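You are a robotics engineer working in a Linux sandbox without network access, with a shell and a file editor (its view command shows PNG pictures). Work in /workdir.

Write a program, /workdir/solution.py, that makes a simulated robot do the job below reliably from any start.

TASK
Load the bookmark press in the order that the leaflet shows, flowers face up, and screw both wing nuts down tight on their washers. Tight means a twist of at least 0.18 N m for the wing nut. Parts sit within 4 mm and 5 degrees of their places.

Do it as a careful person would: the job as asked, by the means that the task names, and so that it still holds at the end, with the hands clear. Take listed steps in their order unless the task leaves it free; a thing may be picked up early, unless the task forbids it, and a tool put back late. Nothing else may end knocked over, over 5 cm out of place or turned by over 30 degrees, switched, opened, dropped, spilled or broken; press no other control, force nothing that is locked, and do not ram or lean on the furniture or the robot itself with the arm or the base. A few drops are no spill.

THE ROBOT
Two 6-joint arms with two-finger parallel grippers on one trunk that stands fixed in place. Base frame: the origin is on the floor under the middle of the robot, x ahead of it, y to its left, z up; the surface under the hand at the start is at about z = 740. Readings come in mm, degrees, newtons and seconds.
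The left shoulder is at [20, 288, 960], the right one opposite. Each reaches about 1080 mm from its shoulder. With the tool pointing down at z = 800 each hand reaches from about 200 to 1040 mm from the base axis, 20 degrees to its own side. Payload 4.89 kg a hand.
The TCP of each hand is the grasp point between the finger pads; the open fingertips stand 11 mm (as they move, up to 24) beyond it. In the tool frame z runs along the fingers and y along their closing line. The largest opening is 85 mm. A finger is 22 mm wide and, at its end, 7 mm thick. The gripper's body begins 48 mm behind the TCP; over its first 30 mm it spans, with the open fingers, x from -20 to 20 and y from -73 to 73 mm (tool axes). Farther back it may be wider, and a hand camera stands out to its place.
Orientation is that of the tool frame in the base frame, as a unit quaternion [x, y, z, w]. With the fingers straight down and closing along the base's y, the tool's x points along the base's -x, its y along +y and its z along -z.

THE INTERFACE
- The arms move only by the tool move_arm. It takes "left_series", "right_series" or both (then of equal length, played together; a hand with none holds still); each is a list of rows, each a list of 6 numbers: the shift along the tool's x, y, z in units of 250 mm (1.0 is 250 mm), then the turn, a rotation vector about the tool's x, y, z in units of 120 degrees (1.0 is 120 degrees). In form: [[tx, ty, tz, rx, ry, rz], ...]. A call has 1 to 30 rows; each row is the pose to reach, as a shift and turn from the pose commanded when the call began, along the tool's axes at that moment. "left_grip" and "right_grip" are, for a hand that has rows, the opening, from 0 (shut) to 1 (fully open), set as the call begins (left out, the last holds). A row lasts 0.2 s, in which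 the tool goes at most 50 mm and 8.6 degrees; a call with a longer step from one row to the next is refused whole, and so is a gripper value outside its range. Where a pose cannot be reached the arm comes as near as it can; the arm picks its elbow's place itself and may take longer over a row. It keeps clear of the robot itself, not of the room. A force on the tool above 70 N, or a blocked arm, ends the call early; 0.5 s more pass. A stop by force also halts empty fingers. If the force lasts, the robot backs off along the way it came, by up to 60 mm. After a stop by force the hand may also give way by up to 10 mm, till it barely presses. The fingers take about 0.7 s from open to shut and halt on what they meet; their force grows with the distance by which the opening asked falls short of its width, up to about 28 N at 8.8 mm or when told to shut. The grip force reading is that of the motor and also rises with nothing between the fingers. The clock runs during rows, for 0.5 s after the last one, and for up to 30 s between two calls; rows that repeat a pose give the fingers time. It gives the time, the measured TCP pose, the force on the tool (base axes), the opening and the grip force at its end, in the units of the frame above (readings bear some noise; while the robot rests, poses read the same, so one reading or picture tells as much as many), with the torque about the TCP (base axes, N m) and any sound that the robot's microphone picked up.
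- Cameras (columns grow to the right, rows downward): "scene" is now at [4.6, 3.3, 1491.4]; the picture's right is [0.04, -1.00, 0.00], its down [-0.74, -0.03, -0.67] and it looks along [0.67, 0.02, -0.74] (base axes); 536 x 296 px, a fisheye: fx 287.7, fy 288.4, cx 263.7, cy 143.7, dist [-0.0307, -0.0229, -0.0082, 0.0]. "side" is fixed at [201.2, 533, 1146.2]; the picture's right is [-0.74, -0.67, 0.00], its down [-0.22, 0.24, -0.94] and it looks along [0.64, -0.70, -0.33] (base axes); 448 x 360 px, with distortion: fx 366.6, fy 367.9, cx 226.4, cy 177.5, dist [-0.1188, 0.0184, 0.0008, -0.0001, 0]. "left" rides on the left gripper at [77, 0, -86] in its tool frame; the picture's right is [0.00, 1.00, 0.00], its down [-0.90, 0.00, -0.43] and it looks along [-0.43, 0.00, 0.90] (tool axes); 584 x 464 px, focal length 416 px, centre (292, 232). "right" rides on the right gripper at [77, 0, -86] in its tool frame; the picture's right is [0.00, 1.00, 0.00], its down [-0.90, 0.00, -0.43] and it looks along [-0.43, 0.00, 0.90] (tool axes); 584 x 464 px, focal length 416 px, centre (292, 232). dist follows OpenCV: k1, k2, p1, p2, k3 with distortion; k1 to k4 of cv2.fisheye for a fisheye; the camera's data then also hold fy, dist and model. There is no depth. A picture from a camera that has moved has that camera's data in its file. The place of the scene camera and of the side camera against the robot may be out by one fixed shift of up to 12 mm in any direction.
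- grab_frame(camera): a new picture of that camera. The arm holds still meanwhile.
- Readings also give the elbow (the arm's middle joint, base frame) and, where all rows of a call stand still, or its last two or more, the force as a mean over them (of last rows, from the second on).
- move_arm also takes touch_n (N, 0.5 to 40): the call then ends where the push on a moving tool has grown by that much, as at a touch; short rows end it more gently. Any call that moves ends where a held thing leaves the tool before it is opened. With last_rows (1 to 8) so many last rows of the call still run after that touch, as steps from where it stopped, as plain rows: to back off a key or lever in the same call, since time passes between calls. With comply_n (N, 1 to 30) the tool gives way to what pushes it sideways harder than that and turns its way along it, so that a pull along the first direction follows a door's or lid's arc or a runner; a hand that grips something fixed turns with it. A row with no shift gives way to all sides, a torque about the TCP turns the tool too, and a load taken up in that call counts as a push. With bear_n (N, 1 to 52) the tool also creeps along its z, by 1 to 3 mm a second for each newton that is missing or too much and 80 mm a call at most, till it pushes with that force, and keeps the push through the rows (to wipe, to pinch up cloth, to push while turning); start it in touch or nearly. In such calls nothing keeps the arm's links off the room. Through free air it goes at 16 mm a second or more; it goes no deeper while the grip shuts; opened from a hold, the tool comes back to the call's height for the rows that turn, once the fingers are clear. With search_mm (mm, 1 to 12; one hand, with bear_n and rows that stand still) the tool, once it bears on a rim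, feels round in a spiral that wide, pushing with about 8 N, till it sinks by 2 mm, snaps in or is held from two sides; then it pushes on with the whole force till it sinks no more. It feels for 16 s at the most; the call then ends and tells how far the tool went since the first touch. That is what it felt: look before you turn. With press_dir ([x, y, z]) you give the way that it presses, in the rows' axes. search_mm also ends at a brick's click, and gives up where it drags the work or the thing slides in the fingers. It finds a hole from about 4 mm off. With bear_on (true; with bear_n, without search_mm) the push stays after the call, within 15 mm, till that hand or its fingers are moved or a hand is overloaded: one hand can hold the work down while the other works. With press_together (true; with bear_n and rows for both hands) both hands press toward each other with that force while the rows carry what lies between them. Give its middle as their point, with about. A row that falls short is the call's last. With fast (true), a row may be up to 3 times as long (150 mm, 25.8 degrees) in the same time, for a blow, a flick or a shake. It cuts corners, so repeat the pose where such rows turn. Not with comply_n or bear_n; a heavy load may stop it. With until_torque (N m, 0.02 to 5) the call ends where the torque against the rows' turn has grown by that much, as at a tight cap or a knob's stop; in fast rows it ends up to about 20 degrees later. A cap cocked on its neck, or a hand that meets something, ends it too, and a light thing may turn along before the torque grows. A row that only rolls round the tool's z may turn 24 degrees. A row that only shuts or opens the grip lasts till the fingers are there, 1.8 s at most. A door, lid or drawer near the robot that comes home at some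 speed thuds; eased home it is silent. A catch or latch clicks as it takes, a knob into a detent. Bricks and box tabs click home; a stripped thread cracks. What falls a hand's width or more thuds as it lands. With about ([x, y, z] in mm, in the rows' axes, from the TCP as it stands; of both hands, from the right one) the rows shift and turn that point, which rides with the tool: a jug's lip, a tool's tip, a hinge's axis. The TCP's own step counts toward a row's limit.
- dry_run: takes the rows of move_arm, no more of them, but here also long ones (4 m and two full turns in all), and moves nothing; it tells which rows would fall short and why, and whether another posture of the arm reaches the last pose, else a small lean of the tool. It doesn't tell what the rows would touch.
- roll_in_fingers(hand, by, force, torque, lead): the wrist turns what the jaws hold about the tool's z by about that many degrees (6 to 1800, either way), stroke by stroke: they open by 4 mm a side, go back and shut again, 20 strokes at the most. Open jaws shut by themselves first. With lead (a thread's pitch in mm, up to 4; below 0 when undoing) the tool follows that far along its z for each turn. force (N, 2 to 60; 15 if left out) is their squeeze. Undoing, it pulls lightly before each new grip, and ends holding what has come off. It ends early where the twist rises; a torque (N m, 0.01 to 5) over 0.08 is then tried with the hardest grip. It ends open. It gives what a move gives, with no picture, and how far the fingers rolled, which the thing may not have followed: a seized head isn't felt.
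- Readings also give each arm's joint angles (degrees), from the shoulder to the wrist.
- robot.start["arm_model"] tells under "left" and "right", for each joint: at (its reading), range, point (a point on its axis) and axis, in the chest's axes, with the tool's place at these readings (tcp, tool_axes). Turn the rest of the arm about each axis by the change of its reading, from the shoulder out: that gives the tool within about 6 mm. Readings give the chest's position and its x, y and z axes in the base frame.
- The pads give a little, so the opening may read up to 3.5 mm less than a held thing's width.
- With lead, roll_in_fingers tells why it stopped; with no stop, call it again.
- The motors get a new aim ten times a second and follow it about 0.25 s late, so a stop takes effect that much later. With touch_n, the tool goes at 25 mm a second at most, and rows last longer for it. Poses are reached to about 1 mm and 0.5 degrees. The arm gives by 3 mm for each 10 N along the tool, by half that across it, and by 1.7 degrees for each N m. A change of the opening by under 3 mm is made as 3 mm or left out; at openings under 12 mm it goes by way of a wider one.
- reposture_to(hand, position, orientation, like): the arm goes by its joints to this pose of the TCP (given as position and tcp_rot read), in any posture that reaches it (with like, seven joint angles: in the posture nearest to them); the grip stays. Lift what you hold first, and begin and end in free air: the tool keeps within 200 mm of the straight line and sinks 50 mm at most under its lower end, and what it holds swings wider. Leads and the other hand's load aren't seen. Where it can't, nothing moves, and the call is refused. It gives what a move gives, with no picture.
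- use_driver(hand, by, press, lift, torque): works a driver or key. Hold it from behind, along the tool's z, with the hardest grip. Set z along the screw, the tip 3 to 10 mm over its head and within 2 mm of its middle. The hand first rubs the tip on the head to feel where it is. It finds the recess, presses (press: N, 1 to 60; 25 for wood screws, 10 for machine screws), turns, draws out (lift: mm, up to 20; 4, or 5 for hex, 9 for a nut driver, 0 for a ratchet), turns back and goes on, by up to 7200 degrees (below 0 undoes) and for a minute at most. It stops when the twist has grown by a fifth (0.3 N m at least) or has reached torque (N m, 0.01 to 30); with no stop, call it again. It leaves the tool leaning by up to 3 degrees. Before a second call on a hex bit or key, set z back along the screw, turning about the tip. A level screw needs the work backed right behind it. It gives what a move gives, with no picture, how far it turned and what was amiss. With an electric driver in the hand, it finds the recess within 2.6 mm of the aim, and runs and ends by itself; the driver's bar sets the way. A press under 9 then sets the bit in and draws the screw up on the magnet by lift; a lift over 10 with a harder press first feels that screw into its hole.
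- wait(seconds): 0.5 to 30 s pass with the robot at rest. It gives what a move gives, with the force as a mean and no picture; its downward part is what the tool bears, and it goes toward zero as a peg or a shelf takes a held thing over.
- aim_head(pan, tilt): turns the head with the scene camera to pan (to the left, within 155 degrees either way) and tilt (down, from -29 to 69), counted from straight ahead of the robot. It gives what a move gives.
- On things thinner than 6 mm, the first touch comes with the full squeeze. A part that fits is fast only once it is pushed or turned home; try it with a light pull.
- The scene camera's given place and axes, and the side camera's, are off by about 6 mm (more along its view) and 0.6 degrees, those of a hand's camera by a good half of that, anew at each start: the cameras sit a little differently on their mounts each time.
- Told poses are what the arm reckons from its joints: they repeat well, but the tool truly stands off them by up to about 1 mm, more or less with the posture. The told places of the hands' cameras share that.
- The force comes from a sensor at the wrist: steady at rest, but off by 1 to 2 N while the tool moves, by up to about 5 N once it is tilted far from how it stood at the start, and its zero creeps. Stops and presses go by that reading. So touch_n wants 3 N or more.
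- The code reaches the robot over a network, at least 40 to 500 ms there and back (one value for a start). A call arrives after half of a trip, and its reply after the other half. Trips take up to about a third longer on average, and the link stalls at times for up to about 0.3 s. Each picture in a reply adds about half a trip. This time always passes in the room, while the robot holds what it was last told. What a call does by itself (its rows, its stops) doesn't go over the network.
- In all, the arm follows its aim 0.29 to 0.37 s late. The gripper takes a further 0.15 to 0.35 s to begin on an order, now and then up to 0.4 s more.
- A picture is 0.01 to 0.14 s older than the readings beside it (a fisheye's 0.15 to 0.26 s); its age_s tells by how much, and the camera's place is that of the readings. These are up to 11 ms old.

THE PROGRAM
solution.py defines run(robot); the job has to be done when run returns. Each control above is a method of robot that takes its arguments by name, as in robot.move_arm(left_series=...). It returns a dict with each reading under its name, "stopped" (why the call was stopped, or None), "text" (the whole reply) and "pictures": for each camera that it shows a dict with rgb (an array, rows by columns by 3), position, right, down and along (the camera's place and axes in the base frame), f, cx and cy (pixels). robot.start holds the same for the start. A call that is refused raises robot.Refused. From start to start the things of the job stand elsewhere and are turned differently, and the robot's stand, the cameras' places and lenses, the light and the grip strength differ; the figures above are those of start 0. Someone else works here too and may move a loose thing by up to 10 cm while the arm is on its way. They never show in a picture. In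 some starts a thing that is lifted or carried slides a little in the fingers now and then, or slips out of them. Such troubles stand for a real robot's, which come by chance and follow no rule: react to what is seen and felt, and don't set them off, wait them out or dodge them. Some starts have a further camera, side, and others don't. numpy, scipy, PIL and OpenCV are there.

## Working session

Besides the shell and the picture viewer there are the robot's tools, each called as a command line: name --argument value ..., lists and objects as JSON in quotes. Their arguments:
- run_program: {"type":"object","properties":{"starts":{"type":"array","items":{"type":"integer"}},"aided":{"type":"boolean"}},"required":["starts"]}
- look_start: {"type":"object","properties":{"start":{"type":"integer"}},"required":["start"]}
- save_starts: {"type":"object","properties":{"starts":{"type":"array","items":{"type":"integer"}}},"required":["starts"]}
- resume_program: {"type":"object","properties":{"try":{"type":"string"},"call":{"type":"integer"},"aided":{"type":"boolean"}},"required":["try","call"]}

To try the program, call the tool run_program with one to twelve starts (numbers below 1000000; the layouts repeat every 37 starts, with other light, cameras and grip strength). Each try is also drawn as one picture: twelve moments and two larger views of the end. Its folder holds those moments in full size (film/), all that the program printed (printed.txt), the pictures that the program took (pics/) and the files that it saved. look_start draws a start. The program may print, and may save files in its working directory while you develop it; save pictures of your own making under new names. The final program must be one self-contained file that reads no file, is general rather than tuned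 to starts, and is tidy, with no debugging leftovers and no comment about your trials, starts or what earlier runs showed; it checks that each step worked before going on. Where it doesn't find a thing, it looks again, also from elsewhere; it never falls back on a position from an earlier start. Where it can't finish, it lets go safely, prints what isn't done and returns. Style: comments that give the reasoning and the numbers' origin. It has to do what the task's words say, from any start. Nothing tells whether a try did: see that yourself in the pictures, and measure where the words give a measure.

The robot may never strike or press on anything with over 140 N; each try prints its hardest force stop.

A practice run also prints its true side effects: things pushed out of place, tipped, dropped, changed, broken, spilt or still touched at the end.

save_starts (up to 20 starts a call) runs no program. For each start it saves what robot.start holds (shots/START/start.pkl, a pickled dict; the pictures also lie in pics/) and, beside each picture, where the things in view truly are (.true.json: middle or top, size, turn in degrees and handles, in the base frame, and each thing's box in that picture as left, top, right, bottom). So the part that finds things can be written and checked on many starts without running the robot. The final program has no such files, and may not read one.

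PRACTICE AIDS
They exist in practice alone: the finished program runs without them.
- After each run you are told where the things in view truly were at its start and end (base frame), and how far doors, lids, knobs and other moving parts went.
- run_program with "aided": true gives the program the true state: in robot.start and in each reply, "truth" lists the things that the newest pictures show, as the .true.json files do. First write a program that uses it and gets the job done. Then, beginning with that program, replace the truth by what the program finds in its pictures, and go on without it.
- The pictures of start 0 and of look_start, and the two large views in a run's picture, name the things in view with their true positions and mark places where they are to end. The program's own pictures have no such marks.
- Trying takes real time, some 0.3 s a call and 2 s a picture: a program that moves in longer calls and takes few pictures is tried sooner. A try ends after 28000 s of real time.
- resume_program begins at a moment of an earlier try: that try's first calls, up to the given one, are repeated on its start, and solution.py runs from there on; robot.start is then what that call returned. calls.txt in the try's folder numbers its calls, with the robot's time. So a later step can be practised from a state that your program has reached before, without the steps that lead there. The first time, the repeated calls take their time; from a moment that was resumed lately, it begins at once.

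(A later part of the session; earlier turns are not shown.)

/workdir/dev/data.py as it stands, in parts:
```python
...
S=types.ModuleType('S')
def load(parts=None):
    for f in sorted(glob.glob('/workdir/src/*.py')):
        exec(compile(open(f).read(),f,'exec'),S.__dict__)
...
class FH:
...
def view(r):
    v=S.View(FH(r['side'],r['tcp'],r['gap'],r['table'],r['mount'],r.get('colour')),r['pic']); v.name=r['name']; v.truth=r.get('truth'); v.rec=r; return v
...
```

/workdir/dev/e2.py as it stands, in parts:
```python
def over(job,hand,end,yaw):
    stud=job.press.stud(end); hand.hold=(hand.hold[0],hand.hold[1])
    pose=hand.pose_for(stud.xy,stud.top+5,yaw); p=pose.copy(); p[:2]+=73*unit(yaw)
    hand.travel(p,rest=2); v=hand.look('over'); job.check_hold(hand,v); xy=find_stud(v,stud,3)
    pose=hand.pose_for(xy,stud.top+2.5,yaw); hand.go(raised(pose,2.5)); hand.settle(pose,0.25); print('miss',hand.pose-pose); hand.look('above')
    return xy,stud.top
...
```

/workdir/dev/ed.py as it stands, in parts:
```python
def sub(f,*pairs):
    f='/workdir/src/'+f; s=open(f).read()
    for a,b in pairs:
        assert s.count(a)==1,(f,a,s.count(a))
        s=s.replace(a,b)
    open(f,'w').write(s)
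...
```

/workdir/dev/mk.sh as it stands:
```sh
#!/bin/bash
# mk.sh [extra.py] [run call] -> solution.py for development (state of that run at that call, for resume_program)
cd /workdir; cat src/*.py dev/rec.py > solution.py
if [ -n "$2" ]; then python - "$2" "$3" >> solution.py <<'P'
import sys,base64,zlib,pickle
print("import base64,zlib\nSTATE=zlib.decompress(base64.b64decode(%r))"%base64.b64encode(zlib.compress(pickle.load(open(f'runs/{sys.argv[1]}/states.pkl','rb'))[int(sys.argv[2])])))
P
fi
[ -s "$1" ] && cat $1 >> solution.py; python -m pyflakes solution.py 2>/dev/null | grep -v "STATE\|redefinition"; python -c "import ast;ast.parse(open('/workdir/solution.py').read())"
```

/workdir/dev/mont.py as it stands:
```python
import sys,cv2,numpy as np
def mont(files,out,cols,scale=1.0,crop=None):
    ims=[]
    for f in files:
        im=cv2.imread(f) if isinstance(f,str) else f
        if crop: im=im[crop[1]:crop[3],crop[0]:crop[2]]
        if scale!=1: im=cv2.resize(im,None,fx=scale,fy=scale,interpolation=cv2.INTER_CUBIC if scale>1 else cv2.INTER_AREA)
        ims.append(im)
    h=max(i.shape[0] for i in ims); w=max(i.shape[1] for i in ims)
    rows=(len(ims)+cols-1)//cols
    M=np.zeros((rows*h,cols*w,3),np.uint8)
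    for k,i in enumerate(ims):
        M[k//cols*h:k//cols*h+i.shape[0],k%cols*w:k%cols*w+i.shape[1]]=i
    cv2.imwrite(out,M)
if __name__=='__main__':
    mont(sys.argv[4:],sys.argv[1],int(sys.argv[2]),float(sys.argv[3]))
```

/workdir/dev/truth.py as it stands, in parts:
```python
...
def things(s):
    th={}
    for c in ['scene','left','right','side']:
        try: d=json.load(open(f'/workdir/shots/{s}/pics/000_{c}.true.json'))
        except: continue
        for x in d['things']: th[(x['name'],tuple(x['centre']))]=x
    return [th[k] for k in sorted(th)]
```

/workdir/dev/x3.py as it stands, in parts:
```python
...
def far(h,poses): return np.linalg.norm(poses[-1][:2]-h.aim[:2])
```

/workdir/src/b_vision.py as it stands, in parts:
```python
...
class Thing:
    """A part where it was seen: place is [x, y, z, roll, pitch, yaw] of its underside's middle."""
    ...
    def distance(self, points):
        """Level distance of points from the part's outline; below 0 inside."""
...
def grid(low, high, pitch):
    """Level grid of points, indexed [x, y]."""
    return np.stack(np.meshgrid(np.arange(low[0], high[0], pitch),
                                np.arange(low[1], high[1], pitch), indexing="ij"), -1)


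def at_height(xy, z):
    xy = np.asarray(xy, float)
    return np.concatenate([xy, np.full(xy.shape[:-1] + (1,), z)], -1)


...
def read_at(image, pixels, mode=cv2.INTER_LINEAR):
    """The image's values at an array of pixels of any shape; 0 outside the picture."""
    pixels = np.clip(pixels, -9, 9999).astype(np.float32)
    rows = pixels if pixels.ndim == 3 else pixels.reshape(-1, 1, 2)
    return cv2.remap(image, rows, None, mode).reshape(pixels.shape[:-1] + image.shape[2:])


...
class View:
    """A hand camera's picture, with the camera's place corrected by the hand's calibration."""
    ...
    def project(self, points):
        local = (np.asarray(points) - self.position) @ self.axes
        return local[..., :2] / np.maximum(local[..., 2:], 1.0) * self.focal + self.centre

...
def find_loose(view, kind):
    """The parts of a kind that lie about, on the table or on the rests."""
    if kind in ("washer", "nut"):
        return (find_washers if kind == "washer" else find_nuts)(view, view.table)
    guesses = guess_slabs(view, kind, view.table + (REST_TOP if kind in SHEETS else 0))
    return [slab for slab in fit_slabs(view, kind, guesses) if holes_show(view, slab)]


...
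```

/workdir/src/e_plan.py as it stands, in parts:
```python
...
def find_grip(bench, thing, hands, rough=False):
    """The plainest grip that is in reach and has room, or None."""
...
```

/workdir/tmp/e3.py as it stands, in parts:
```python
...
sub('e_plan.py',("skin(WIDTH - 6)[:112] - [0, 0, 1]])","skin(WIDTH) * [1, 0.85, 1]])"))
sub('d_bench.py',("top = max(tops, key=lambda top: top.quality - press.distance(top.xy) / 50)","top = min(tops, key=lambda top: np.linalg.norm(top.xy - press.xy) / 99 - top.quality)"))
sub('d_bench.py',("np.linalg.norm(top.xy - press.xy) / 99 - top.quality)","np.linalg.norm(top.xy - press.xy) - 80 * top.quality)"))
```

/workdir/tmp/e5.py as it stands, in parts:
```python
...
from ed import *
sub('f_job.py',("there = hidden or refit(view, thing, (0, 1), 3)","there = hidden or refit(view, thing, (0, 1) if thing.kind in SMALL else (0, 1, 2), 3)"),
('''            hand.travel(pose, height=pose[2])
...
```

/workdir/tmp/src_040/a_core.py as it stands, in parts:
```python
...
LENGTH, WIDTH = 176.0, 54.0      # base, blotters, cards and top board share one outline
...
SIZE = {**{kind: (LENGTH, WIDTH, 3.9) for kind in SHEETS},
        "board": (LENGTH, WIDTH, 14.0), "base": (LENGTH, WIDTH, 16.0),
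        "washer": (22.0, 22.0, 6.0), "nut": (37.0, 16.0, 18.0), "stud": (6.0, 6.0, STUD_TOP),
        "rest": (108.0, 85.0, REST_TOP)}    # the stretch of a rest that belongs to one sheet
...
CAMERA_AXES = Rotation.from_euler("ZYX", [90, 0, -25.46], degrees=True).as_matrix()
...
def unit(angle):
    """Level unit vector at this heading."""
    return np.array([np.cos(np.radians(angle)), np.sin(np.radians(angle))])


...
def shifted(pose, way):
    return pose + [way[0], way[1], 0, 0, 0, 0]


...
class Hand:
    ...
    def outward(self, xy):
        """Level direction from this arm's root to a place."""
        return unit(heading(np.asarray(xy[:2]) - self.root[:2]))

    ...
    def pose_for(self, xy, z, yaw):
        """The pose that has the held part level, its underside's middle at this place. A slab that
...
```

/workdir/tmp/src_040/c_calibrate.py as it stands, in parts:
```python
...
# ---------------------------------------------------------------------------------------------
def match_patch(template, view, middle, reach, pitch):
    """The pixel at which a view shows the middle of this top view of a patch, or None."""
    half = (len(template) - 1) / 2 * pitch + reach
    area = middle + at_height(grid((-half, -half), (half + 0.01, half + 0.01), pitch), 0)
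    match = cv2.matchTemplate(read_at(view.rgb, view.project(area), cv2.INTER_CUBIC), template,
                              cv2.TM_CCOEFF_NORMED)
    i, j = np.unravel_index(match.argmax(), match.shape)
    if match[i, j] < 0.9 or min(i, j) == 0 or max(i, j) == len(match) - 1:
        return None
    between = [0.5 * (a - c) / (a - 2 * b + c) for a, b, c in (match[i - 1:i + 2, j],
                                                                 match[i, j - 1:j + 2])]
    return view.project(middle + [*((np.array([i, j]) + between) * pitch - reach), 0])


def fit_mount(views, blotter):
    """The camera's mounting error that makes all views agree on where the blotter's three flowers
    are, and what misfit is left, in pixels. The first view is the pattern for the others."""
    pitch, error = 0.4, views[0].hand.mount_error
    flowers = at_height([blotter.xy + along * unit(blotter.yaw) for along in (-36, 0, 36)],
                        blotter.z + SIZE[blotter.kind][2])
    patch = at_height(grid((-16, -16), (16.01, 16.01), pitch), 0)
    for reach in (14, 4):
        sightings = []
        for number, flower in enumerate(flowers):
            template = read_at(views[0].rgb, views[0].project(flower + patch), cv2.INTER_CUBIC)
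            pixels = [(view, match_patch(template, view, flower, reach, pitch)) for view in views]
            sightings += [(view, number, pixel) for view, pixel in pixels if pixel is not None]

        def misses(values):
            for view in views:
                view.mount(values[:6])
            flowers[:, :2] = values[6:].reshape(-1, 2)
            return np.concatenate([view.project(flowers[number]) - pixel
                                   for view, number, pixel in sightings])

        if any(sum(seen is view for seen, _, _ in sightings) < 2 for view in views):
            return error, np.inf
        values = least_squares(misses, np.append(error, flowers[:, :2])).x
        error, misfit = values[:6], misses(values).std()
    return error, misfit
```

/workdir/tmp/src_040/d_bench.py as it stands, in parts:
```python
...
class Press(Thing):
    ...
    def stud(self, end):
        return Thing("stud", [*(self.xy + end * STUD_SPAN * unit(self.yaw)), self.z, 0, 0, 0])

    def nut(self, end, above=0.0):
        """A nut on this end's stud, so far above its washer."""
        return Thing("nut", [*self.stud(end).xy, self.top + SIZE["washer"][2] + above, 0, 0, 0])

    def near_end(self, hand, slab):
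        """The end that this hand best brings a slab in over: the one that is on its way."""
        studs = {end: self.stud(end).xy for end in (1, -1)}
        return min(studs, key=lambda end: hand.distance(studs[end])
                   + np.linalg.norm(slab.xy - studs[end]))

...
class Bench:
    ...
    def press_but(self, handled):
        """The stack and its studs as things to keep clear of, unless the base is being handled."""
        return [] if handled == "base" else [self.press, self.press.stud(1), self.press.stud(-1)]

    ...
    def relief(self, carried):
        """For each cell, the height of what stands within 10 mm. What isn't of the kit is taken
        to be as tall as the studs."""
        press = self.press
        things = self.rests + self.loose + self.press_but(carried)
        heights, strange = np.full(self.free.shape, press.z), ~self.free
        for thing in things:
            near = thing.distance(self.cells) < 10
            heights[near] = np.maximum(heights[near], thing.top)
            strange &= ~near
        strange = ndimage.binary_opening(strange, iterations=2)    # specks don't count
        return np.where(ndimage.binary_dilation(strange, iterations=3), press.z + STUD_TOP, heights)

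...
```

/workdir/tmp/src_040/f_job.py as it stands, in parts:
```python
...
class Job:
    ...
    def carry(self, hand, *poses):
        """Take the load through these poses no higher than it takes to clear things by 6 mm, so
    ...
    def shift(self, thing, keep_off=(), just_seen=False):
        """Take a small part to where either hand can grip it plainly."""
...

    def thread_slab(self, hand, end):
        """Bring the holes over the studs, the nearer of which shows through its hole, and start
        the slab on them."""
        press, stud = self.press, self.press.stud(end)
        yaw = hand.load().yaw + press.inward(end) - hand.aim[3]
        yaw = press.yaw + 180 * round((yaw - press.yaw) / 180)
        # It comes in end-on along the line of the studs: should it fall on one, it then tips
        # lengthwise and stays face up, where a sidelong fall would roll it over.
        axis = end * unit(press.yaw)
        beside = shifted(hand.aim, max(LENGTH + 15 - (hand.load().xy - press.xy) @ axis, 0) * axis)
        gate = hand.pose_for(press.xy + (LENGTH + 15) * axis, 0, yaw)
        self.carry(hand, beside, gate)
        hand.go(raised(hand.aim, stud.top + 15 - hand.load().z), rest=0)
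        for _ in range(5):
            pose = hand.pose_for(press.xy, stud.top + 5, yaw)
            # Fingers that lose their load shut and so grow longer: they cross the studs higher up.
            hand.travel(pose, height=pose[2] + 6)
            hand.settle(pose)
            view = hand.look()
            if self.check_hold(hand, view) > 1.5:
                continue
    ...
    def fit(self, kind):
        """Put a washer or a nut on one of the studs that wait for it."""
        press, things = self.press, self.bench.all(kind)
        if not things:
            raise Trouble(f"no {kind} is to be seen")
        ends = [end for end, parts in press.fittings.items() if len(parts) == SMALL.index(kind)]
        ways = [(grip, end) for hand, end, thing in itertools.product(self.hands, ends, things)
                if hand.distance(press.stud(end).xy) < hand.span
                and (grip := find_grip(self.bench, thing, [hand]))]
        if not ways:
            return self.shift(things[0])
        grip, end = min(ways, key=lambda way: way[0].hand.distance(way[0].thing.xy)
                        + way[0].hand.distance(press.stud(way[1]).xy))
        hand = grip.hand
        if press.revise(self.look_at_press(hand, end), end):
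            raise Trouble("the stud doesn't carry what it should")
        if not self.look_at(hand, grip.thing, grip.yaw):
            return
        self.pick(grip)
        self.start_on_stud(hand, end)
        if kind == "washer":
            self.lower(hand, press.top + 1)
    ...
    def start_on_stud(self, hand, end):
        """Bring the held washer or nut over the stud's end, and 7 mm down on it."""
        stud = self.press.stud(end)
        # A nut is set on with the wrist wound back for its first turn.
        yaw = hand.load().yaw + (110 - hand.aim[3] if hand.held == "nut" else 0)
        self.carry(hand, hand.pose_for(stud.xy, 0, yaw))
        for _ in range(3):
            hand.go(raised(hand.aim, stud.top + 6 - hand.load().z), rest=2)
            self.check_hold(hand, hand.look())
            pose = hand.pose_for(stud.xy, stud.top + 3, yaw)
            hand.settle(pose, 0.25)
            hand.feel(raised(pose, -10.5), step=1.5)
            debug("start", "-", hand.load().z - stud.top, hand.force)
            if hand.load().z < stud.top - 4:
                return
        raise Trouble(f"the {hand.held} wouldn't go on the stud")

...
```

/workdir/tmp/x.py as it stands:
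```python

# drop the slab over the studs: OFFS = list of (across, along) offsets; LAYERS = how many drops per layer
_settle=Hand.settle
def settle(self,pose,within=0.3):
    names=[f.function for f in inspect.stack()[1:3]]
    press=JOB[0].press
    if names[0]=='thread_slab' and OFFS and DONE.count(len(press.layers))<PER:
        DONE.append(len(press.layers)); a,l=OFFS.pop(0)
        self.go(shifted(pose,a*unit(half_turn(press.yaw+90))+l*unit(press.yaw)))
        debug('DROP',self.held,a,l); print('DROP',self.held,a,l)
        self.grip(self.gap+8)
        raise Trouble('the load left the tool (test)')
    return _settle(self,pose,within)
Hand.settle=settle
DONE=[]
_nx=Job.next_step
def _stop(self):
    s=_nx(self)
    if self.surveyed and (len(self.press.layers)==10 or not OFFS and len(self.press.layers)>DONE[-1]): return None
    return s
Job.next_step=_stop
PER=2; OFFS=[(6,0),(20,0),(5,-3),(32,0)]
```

View /workdir/tmp/m.png

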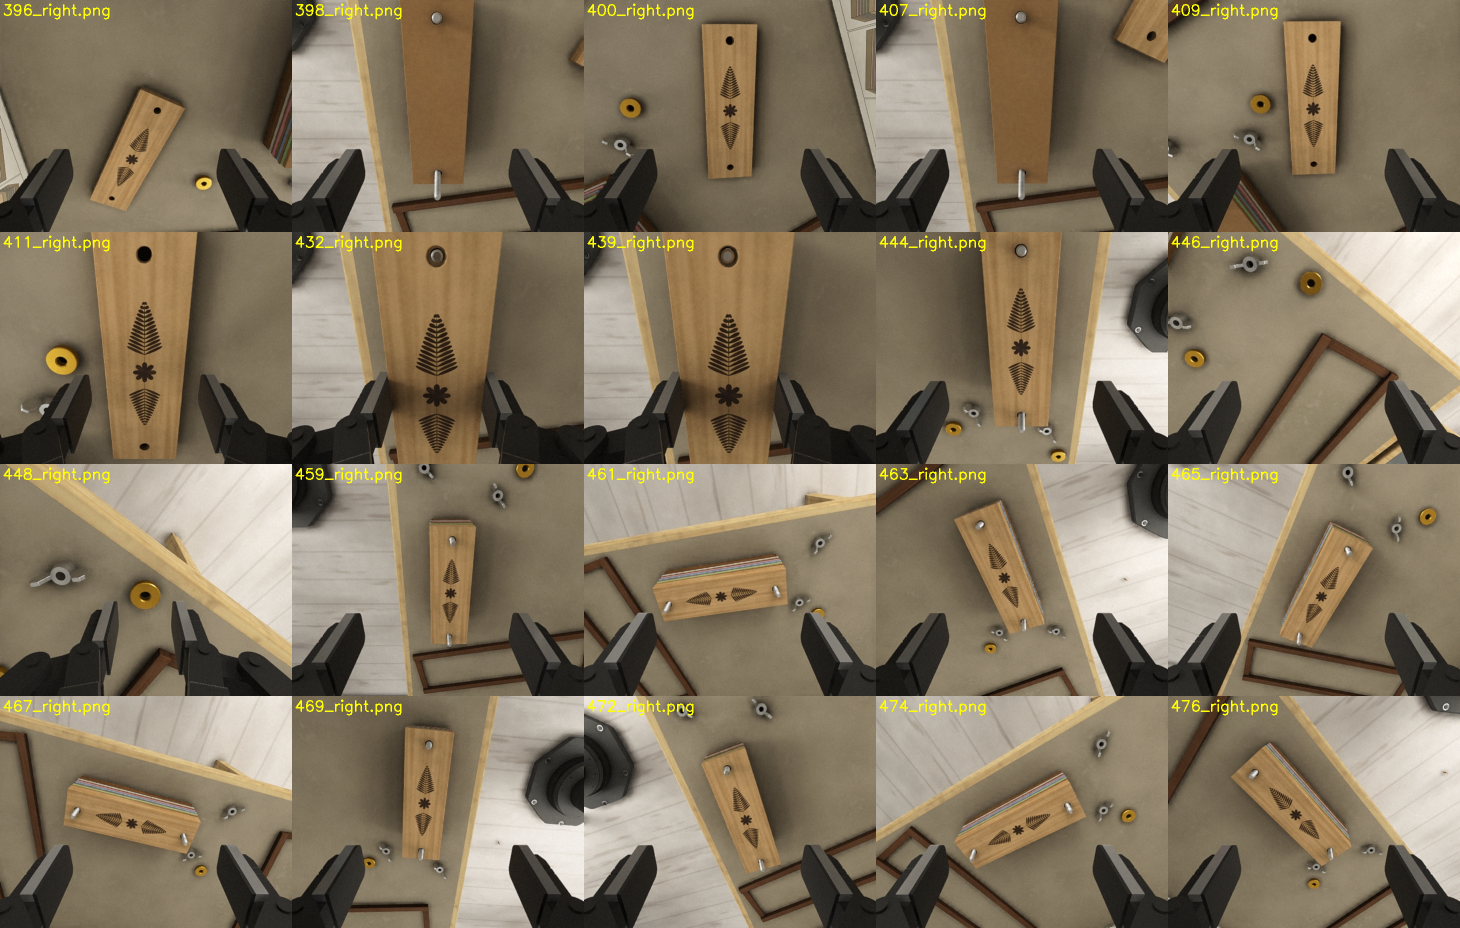

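```bash
cd /workdir && python - <<'E'
import sys,glob,cv2; sys.path.insert(0,'dev')
from mont import mont
fs=[f for f in sorted(glob.glob('/workdir/runs/040_start149/pics/*.png')) if 0<int(f.split('/')[-1].split('_')[0])<260]
print([f.split('/')[-1][:-4] for f in fs])
ims=[cv2.putText(cv2.imread(f),f.split('/')[-1],(5,30),0,1,(0,255,255),2) for f in fs[:30]]
mont(ims,'/workdir/tmp/m.png',6,0.42)
E
```

```text
['003_left', '006_left', '008_left', '010_left', '017_left', '019_left', '021_left', '024_left', '028_left', '030_left', '034_right', '037_right', '039_right', '042_right', '049_right', '051_right', '053_right', '056_right', '060_right', '062_right', '069_left', '071_left', '073_left', '076_left', '079_right', '082_right', '084_right', '086_right', '093_right', '095_right', '097_right', '100_right', '103_right', '106_right', '112_left', '114_left', '116_left', '119_left', '122_right', '124_right', '127_right', '129_right', '135_right', '137_right', '140_right', '142_right', '146_right', '148_right', '154_left', '156_left', '158_left', '160_left', '163_right', '166_right', '168_right', '170_right', '176_right', '178_right', '180_right', '183_right', '186_right', '188_right', '194_left', '196_left', '198_left', '200_left', '203_right', '206_right', '208_right', '210_right', '216_right', '218_right', '220_right', '222_right', '225_right', '228_right', '233_left', '235_left', '237_left', '239_left', '243_right', '245_right', '247_right', '249_right', '255_right', '257_right', '259_right']
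```

View /workdir/tmp/m.png

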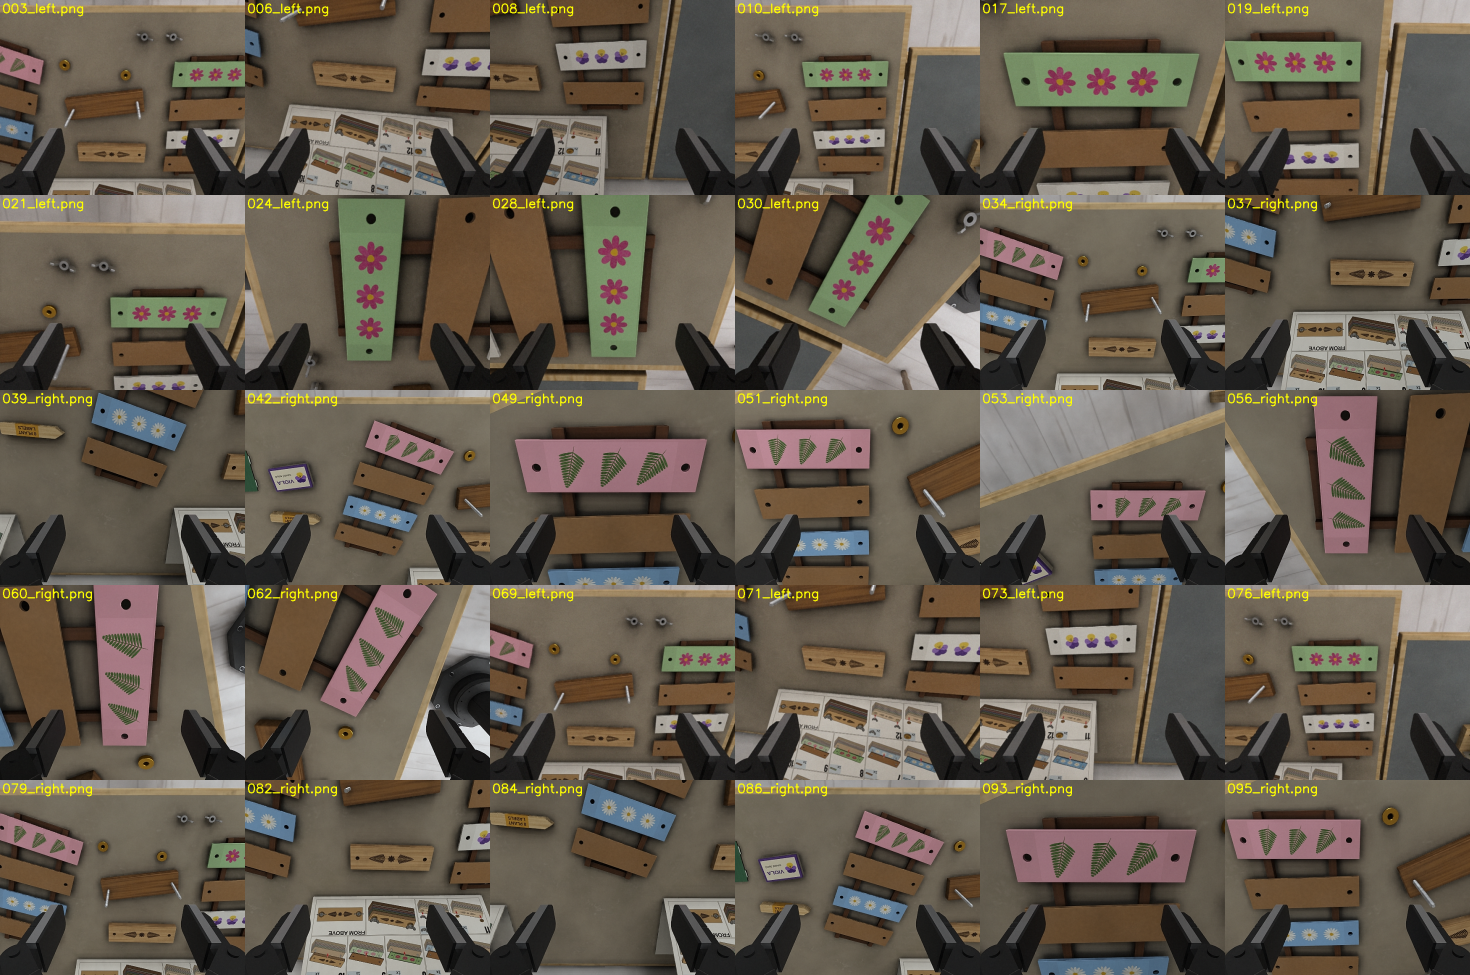

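```bash
cd /workdir && cat > dev/t_cal2.py <<'E'
import sys; sys.path.insert(0,'dev')
from data import *
from scipy.spatial.transform import Rotation
def pv(f,hand):
    j=json.load(open(f[:-4]+'.json')); j['rgb']=cv2.imread(f)[...,::-1].copy()
    ax=Rotation.from_matrix(np.column_stack([j['right'],j['down'],j['along']])).as_matrix()@S.CAMERA_AXES.T
    hand.position=np.array(j['position'])-ax@S.CAMERA_AT
    return S.View(hand,j)
def groups(run,side):
    fs=sorted(glob.glob(f'runs/{run}/pics/*_{side}.png'))[1:]
    z=[json.load(open(f[:-4]+'.json'))['position'][2] for f in fs]
    out=[]
    for i in range(4,len(fs)-6):
        if np.abs(np.array(z[i:i+6])-(740+86+np.array([85,160,160,85,85,120]))).max()<4: out.append((fs[i-4:i],fs[i:i+6]))
    return out
def one(run,side,sv,cv,verbose=True):
    h=FH(side,[0,0,0],85); vs=[pv(f,h) for f in sv]
    bl=[t for v in vs for k in S.BLOTTERS for t in S.find_loose(v,k)]
    b=min(bl,key=lambda t:np.linalg.norm(t.xy-h.root[:2])); b.place[2]=749
    vs=[pv(f,h) for f in cv]; sc=[]
    mt=cv2.matchTemplate
    def spy(*a):
        m=mt(*a); sc.append(m.max()); return m
    cv2.matchTemplate=spy
    e,m=S.fit_mount(vs,b); cv2.matchTemplate=mt
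    sc=np.array(sc).reshape(-1,3,6)
    print(run,side,b.kind,e,round(m,2),np.median(sc[-1],0)); return e,m
if __name__=='__main__':
  for run in sys.argv[1:]:
    for side in ('left','right'):
        for sv,cv in groups(run,side): one(run,side,sv,cv)
E
python dev/t_cal2.py $(cd runs; ls -d 040*)
```

```text
040_start148 left green [-0.3   0.29 -7.7  -0.12 -0.09  0.02] 0.18 [1.   0.99 0.98 0.99 0.99 0.99]
040_start148 right pink [-2.48 -1.73  4.46  0.64  0.27  0.3 ] 0.11 [1.   0.97 0.95 0.98 0.97 0.97]
040_start149 left green [-2.01 -1.74  0.53 -0.19  0.    0.05] 0.14 [1.   0.99 0.98 0.99 0.99 0.99]
040_start149 right pink [0. 0. 0. 0. 0. 0.] inf [1.   0.94 0.87 0.96 0.96 0.94]
040_start149 right pink [-0.41  0.93 -5.16  0.29 -0.06  0.07] 0.25 [1.   0.92 0.93 0.95 0.93 0.98]
040_start149 right pink [-0.17  1.29 -5.39  0.38 -0.1  -0.05] 0.19 [1.   0.95 0.92 0.97 0.95 0.94]
040_start149 right pink [0. 0. 0. 0. 0. 0.] inf [1.   0.95 0.88 0.93 0.96 0.94]
040_start149 right pink [0. 0. 0. 0. 0. 0.] inf [1.   0.94 0.88 0.96 0.97 0.94]
040_start149 right pink [-0.52  1.55 -5.14  0.47 -0.03  0.15] 0.08 [1.   0.97 0.92 0.98 0.97 0.96]
040_start150 left green [ 1.13 -2.2   4.88  0.16  0.15  0.1 ] 0.16 [1.   0.99 0.99 1.   0.99 1.  ]
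040_start150 right pink [-1.09 -2.56 -3.77 -0.08  0.34  0.12] 0.2 [1.   0.97 0.95 0.98 0.97 0.96]
040_start151 left green [-2.94  0.15 -2.5  -0.17  0.23 -0.12] 0.11 [1.   0.99 0.98 0.99 0.99 0.99]
040_start151 right pink [-1.13 -1.08  5.75 -0.4   0.05  0.04] 0.23 [1.   0.98 0.96 0.99 0.98 0.96]
040_start152 left green [ 1.78 -0.04  4.07  0.13  0.03  0.14] 0.13 [1.   0.99 0.98 0.99 0.99 0.99]
040_start152 right pink [0.24 1.88 0.58 0.25 0.1  0.17] 0.21 [1.   0.96 0.94 0.99 0.96 0.97]
040_start153 left green [-0.69  1.41  3.88  0.17  0.14 -0.04] 0.15 [1.   0.99 0.98 0.99 0.99 0.99]
040_start153 right pink [-4.54  0.39  0.54  0.03  0.03  0.07] 0.21 [1.   0.97 0.94 0.96 0.96 0.93]
040_start154 left green [-3.46 -0.28 -0.81  0.37 -0.09  0.06] 0.2 [1.   0.98 0.97 0.98 0.97 0.98]
040_start154 right pink [-0.5  -2.05 -7.64 -0.14  0.12 -0.11] 0.14 [1.   0.98 0.96 0.97 0.97 0.98]
040_start155 left green [-1.55 -2.   -0.76 -0.23  0.1   0.08] 0.19 [1.   0.98 0.98 0.98 0.99 0.99]
040_start155 right pink [-3.59  4.23  5.52 -0.01 -0.03  0.33] 0.26 [1.   0.97 0.94 0.98 0.97 0.97]
040_start156 left green [ 4.18 -1.32  0.03 -0.59  0.04 -0.04] 0.16 [1.   0.99 0.98 0.99 0.98 0.99]
040_start156 right pink [-6.25 -2.33 -3.09 -0.14  0.02  0.23] 0.22 [1.   0.95 0.95 0.97 0.95 0.97]
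040_start157 left green [-2.47 -3.26 -6.57  0.01 -0.07 -0.07] 0.15 [1.   0.99 0.98 0.99 0.99 0.99]
040_start157 right pink [-1.38  1.84 -1.6  -0.02 -0.02  0.27] 0.11 [1.   0.98 0.95 0.96 0.97 0.98]
040_start158 left green [ 0.83  0.06 -6.97 -0.09  0.06  0.06] 0.15 [1.   0.99 0.98 0.99 0.98 0.99]
040_start158 right pink [ 1.19  1.19 -5.74 -0.07 -0.48  0.27] 0.1 [1.   0.99 0.94 0.99 0.99 0.99]
040_start159 left green [ 1.16 -1.07  0.66 -0.03 -0.16  0.37] 0.1 [1.   0.99 0.98 0.99 0.99 0.99]
040_start159 right pink [-1.32 -2.38 -0.39  0.19 -0.08 -0.1 ] 0.15 [1.   0.98 0.95 0.99 0.99 0.98]
```

```bash
cd /workdir && python - <<'E'
import sys; sys.path.insert(0,'dev')
from ed import *
sub('c_calibrate.py',('''def match_patch(template, view, middle, reach, pitch):
    """The pixel at which a view shows the middle of this top view of a patch, or None."""
    half = (len(template) - 1) / 2 * pitch + reach
    area = middle + at_height(grid((-half, -half), (half + 0.01, half + 0.01), pitch), 0)
    match = cv2.matchTemplate(read_at(view.rgb, view.project(area), cv2.INTER_CUBIC), template,
                              cv2.TM_CCOEFF_NORMED)
    i, j = np.unravel_index(match.argmax(), match.shape)
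    if match[i, j] < 0.9 or min(i, j) == 0 or max(i, j) == len(match) - 1:
''','''def top_view(view, middle, half, pitch):
    """A level square as from straight above, blurred to what the farthest view can resolve."""
    area = middle + at_height(grid((-half, -half), (half + 0.01, half + 0.01), pitch), 0)
    image = read_at(view.rgb.astype(np.float32), view.project(area), cv2.INTER_CUBIC)
    return cv2.GaussianBlur(image, (0, 0), 0.6 / pitch)


def match_patch(template, view, middle, reach, pitch):
    """The pixel at which a view shows the middle of this top view of a patch, or None."""
    area = top_view(view, middle, (len(template) - 1) / 2 * pitch + reach, pitch)
    match = cv2.matchTemplate(area, template, cv2.TM_CCOEFF_NORMED)
    i, j = np.unravel_index(match.argmax(), match.shape)
    if match[i, j] < 0.88 or min(i, j) == 0 or max(i, j) == len(match) - 1:
'''),('''    patch = at_height(grid((-16, -16), (16.01, 16.01), pitch), 0)
''',''),('''            template = read_at(views[0].rgb, views[0].project(flower + patch), cv2.INTER_CUBIC)
''','''            template = top_view(views[0], flower, 16, pitch)
'''))
E
python dev/t_cal2.py $(cd runs; ls -d 040*)
```

```text
040_start148 left green [-0.31  0.29 -7.68 -0.12 -0.09  0.02] 0.19 [1.   1.   0.99 1.   0.99 0.99]
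040_start148 right pink [-2.47 -1.75  4.46  0.64  0.27  0.3 ] 0.12 [1.   1.   0.99 0.99 1.   0.99]
040_start149 left green [-2.02 -1.74  0.54 -0.19  0.    0.05] 0.14 [1.   1.   0.99 1.   1.   1.  ]
040_start149 right pink [-0.57  1.35 -5.61  0.39 -0.01 -0.02] 0.09 [1.   0.99 0.99 1.   0.99 0.99]
040_start149 right pink [-0.4   0.97 -5.21  0.3  -0.06  0.07] 0.23 [1.   0.99 0.99 0.99 0.99 1.  ]
040_start149 right pink [-0.16  1.28 -5.41  0.37 -0.1  -0.05] 0.18 [1.   0.99 0.99 1.   0.99 0.99]
040_start149 right pink [-0.09  1.35 -4.86  0.41 -0.16 -0.02] 0.24 [1.   0.99 0.99 0.99 0.99 0.99]
040_start149 right pink [-0.29  1.38 -5.56  0.41 -0.1  -0.01] 0.14 [1.   0.99 0.99 1.   0.99 0.99]
040_start149 right pink [-0.52  1.58 -5.18  0.48 -0.04  0.15] 0.09 [1.   1.   0.99 1.   1.   0.99]
040_start150 left green [ 1.13 -2.2   4.89  0.16  0.14  0.1 ] 0.16 [1.   1.   0.99 1.   1.   1.  ]
040_start150 right pink [-1.07 -2.57 -3.73 -0.08  0.33  0.12] 0.18 [1.   0.99 0.99 0.99 0.99 0.99]
040_start151 left green [-2.95  0.11 -2.52 -0.18  0.23 -0.11] 0.12 [1.   1.   0.99 1.   1.   1.  ]
040_start151 right pink [-1.12 -1.08  5.76 -0.41  0.05  0.03] 0.24 [1.   1.   0.99 1.   0.99 0.99]
040_start152 left green [ 1.79 -0.05  4.08  0.12  0.02  0.13] 0.14 [1.   1.   0.99 1.   1.   1.  ]
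040_start152 right pink [0.23 1.89 0.64 0.26 0.1  0.17] 0.23 [1.   0.99 0.98 0.99 0.99 0.99]
040_start153 left green [-0.69  1.36  3.86  0.15  0.14 -0.03] 0.16 [1.   1.   0.99 1.   1.   1.  ]
040_start153 right pink [-4.51  0.33  0.54  0.01  0.03  0.08] 0.21 [1.   1.   0.99 0.99 0.99 0.99]
040_start154 left green [-3.46 -0.28 -0.81  0.36 -0.09  0.07] 0.2 [1.   1.   0.99 1.   1.   1.  ]
040_start154 right pink [-0.51 -2.03 -7.62 -0.13  0.13 -0.11] 0.15 [1.   0.99 0.99 0.99 0.99 0.99]
040_start155 left green [-1.54 -2.   -0.75 -0.23  0.1   0.08] 0.18 [1.   1.   0.99 0.99 1.   1.  ]
040_start155 right pink [-3.62  4.22  5.47 -0.02 -0.02  0.33] 0.26 [1.   0.99 0.98 1.   0.99 0.99]
040_start156 left green [ 4.18 -1.33  0.02 -0.59  0.04 -0.03] 0.17 [1.   1.   0.99 0.99 0.99 1.  ]
040_start156 right pink [-6.18 -2.3  -3.19 -0.13 -0.01  0.23] 0.22 [1.   0.99 0.98 0.99 0.99 0.99]
040_start157 left green [-2.47 -3.28 -6.57  0.01 -0.07 -0.07] 0.15 [1.   1.   0.99 1.   1.   0.99]
040_start157 right pink [-1.37  1.83 -1.56 -0.02 -0.03  0.27] 0.11 [1.   0.99 0.98 0.99 0.99 1.  ]
040_start158 left green [ 0.85 -0.01 -6.98 -0.11  0.06  0.08] 0.16 [1.   1.   0.99 1.   0.99 1.  ]
040_start158 right pink [ 1.19  1.21 -5.7  -0.07 -0.48  0.27] 0.11 [1.   0.99 0.97 1.   0.99 0.99]
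040_start159 left green [ 1.17 -1.07  0.66 -0.03 -0.16  0.37] 0.1 [1.   1.   0.99 0.99 1.   1.  ]
040_start159 right pink [-1.27 -2.4  -0.43  0.18 -0.1  -0.1 ] 0.14 [1.   0.99 0.99 1.   1.   0.99]
```

```bash
cd /workdir && python - <<'E'
import sys; sys.path.insert(0,'dev')
from ed import *
sub('c_calibrate.py',('< 0.88 or','< 0.9 or'))
sub('f_job.py',('''        # It comes in end-on along the line of the studs: should it fall on one, it then tips
        # lengthwise and stays face up, where a sidelong fall would roll it over.
        axis = end * unit(press.yaw)
        beside = shifted(hand.aim, max(LENGTH + 15 - (hand.load().xy - press.xy) @ axis, 0) * axis)
        gate = hand.pose_for(press.xy + (LENGTH + 15) * axis, 0, yaw)
        self.carry(hand, beside, gate)
''','''        self.bring_to_end(hand, end, yaw)
'''),('''    def thread_slab(self, hand, end):''','''    def bring_to_end(self, hand, end, yaw):
        """Carry the load round to this end of the press, to come in along the line of the studs.
        Should a slab then fall on one, it tips lengthwise and stays face up; a washer that falls
        on the board's edge rolls along the table, and not off its front."""
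        press, axis = self.press, end * unit(self.press.yaw)
        gate = press.beyond(end, hand.held)
        corner = shifted(hand.aim, max((gate - hand.load().xy) @ axis, 0) * axis)
        corner[0] = max(corner[0], min(hand.aim[0], gate[0]))    # away from the table's front edge
        corner[:2] -= max(hand.distance(corner) - hand.span, 0) * hand.outward(corner)
        self.carry(hand, corner, hand.pose_for(gate, 0, yaw))

    def thread_slab(self, hand, end):'''),
('''                if hand.distance(press.stud(end).xy) < hand.span
                and (grip := find_grip(self.bench, thing, [hand]))]
        if not ways:
            return self.shift(things[0])
        grip, end = min(ways, key=lambda way: way[0].hand.distance(way[0].thing.xy)
                        + way[0].hand.distance(press.stud(way[1]).xy))
''','''                if hand.distance([press.stud(end).xy, press.beyond(end, kind)]).max() < hand.span
                and (grip := find_grip(self.bench, thing, [hand]))]
        if not ways:
            return self.shift(things[0])

        def effort(grip, end):
            # How far this part and the one for the other stud are carried; then the arm's stretch.
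            return (sum(thing.distance(press.beyond(end if thing is grip.thing else -end, kind))
                        for thing in things)
                    + grip.hand.distance([grip.thing.xy, press.stud(end).xy]).sum() / 10)

        grip, end = min(ways, key=lambda way: effort(*way))
'''),('''        self.carry(hand, hand.pose_for(stud.xy, 0, yaw))
        for _ in range(3):
''','''        self.bring_to_end(hand, end, yaw)
        self.carry(hand, hand.pose_for(stud.xy, 0, yaw))
        for _ in range(3):
'''))
sub('d_bench.py',('''    def near_end(self, hand, slab):''','''    def beyond(self, end, kind):
        """Where a part of this kind lies in line with the studs, 15 mm short of this end."""
        return self.xy + end * ((LENGTH + SIZE[kind][0]) / 2 + 15) * unit(self.yaw)

    def near_end(self, hand, slab):'''),
('''        things = self.rests + self.loose + self.press_but(carried)
''','''        things = self.rests + self.loose + self.press_but(carried)
        # A fitted nut's wings may point any way.
        things += [Thing("nut", press.nut(end).place + [0, 0, 0, 0, 0, yaw]) for yaw in (0, 90)
                   for end, parts in press.fittings.items() if "nut" in parts]
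'''))
E
cat dev/x3.py; ls dev; grep -c . runs/03*/log.txt | tail -30 | tr '\n' ' '; grep "STEP.*washer" runs/033_start143/log.txt
```

```text
# drop the load on purpose: DROPS = list of (function in the stack, n-th call there, fraction of the rows)
_move=Hand._call
def _call(self,poses,opening=None,**k):
    names=[f.function for f in inspect.stack()[1:8]]
    if self.held and DROPS and 'put_back' not in names and DROPS[0][0](self,names,poses):
        d=DROPS.pop(0); n=max(1,int(len(poses)*d[1]))
        if n>1: _move(self,poses[:n],None)
        debug('DROP',self.held,self.load().place); print('DROP',self.held,self.load().place)
        _move(self,(poses[n:n+2] or poses[-1:])+[(poses[n:n+2] or poses[-1:])[-1]]*3,self.gap+16)
        return 'the load left the tool (test)'
    return _move(self,poses,opening,**k)
Hand._call=_call
_nx=Job.next_step
def _stop(self):
    s=_nx(self)
    if not DROPS and self.surveyed and not self.lost and UNTIL(self): return None
    return s
Job.next_step=_stop
def far(h,poses): return np.linalg.norm(poses[-1][:2]-h.aim[:2])
cal0.py
data.py
e1.py
e2.py
e3.py
ed.py
final.py
lay.py
lib0.py
mk.sh
mont.py
mounts.pkl
reach.py
rec.py
reg.py
studset.py
studtest.py
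t1.py
t10.py
t11.py
t12.py
t13.py
t14.py
t2.py
t3.py
t4.py
t5.py
t6.py
t7.py
t8.py
t9.py
t_cal2.py
t_fall.py
t_fall2.py
t_grip.py
t_pick.py
t_studs.py
tab.py
tr.py
truth.py
x1.py
x2.py
x3.py
x4.py
x5.py
runs/031_start122/log.txt:387 runs/032_start123/log.txt:1808 runs/032_start124/log.txt:1451 runs/032_start125/log.txt:1408 runs/032_start126/log.txt:1497 runs/032_start127/log.txt:1454 runs/032_start128/log.txt:1560 runs/032_start130/log.txt:1448 runs/032_start131/log.txt:1580 runs/032_start132/log.txt:1500 runs/032_start134/log.txt:2030 runs/032_start135/log.txt:1568 runs/032_start136/log.txt:1818 runs/033_start112/log.txt:1705 runs/033_start137/log.txt:1477 runs/033_start138/log.txt:1467 runs/033_start139/log.txt:1722 runs/033_start140/log.txt:1516 runs/033_start141/log.txt:2266 runs/033_start142/log.txt:1560 runs/033_start143/log.txt:1471 runs/033_start144/log.txt:1255 runs/033_start145/log.txt:1474 runs/033_start147/log.txt:2019 runs/034_start147/log.txt:153 runs/035_start144/log.txt:170 runs/036_start143/log.txt:805 runs/037_start143/log.txt:841 runs/038_start143/log.txt:793 runs/039_start143/log.txt:830    >> STEP 361 put on a washer
   >> STEP 393 put on a washer
```

```bash
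cd /workdir && cp dev/x3.py tmp/x.py && cat >> tmp/x.py <<'E'
def high(kind,z,near):
    return lambda h,n,p: h.held==kind and 'start_on_stud' in n and 'carry' in n and far(h,p)>3 and h.load().z>740+z and min(np.linalg.norm(p[-1][:2]-JOB[0].press.stud(e).xy) for e in (1,-1))<near
DROPS=[(high('washer',55,40),0.5),(high('washer',80,40),0.4),(high('washer',80,3),0.7),(high('nut',55,40),0.5),(high('nut',80,40),0.4),(high('nut',80,3),0.7),(high('nut',80,3),0.3)]
UNTIL=lambda job: False
E
dev/mk.sh tmp/x.py 033_start143 361
```

```text
(no output)
```

resume_program --try "033_start143" --call 361

```text
start 143: the program ran to its end; ended at 2115 s after 772 calls; force stops 0; side effects: none; picture: runs/041_start143/film.png
truly, at the start (base frame, mm): press base middle [848.0, -149.0, 781.0], turned -83.0 degrees; white blotter middle [822.0, 87.0, 751.0], turned -89.0 degrees; cover card middle [907.0, 87.0, 751.0], turned -91.0 degrees; pink blotter middle [668.0, -401.0, 751.0], turned -96.0 degrees; cover card middle [753.0, -408.0, 751.0], turned -94.0 degrees; blue blotter middle [837.0, -415.0, 751.0], turned -94.0 degrees; cover card middle [922.0, -422.0, 751.0], turned -96.0 degrees; green blotter middle [652.0, 86.0, 751.0], turned -91.0 degrees; cover card middle [737.0, 87.0, 751.0], turned -89.0 degrees; top board middle [942.0, -131.0, 747.0], turned -89.0 degrees; thick washer middle [758.0, -50.0, 743.0], turned 81.0 degrees; thick washer middle [777.0, -145.0, 743.0], turned -76.0 degrees; wing nut middle [758.0, -253.0, 749.0], turned 13.0 degrees; wing nut middle [646.0, -65.0, 749.0], turned -101.0 degrees; batten rest middle [784.0, 87.0, 744.0], turned -90.0 degrees; batten rest middle [800.0, -412.0, 744.0], turned -95.0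 degrees
truly, at the end (base frame, mm): press base middle [709.0, -152.0, 781.0], turned -106.0 degrees; white blotter middle [710.0, -151.0, 758.0], turned -105.0 degrees; cover card middle [710.0, -152.0, 786.0], turned -106.0 degrees; pink blotter middle [711.0, -152.0, 766.0], turned -106.0 degrees; cover card middle [710.0, -151.0, 762.0], turned -105.0 degrees; blue blotter middle [710.0, -151.0, 774.0], turned -106.0 degrees; cover card middle [710.0, -151.0, 778.0], turned -106.0 degrees; green blotter middle [710.0, -151.0, 782.0], turned -106.0 degrees; cover card middle [710.0, -151.0, 770.0], turned -106.0 degrees; top board middle [710.0, -151.0, 795.0], turned -106.0 degrees; thick washer middle [689.0, -222.0, 804.0], turned 23.0 degrees; wing nut middle [745.0, -17.0, 749.0], turned 88.0 degrees; wing nut middle [689.0, -222.0, 817.0], turned 179.0 degrees; viola seed tin middle [758.0, -600.0, 748.0], turned -82.0 degrees; batten rest middle [800.0, -412.0, 744.0], turned -95.0 degrees; batten rest middle [784.0, 87.0, 744.0], turned -90.0 degrees
DROP washer [ 662.77 -259.96  809.      0.11    0.23   -4.01]
While trying to put on a washer: the load left the tool (test)
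DROP washer [ 663.45 -192.08  829.     -0.03   -0.11   34.08]
While trying to put on a washer: the load left the tool (test)
While trying to look over the table: stopped in row 4 (right hand): the held thing left the tool; the commanded pose is now the measured one
DROP washer [ 689.69 -222.76  828.1     0.04    0.11   39.26]
While trying to put on a washer: the load left the tool (test)
DROP nut [ 676.8  -269.39  810.3     0.15    0.16  109.7 ]
While trying to put on a wing nut: the load left the tool (test)
DROP nut [ 679.88 -255.89  830.6     0.17    0.29  109.95]
While trying to put on a wing nut: the load left the tool (test)
DROP nut [ 689.41 -222.66  830.      0.15    0.16  109.79]
While trying to put on a wing nut: the load left the tool (test)
DROP nut [739.23 -48.73 830.3   -0.24   0.12 109.79]
While trying to put on a wing nut: the load left the tool (test)
While trying to look over the table: the fallen nut doesn't show
While trying to look over the table: the fallen nut doesn't show
While trying to look over the table: the fallen nut doesn't show
While trying to look over the table: the fallen nut doesn't show
While trying to look over the table: the fallen nut doesn't show
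While trying to put on a wing nut: no hand can get at the nut
While trying to put on a wing nut: no hand can get at the nut
While trying to put on a wing nut: no hand can get at the nut
While trying to put on a wing nut: no hand can get at the nut
While trying to put on a wing nut: no nut is to be seen
While trying to put on a wing nut: no hand can get at the nut
While trying to put on a wing nut: no hand can get at the nut
Not done: put on a wing nut, tighten it
end board {1: ['washer', 'nut', 'tight'], -1: ['washer']}
```

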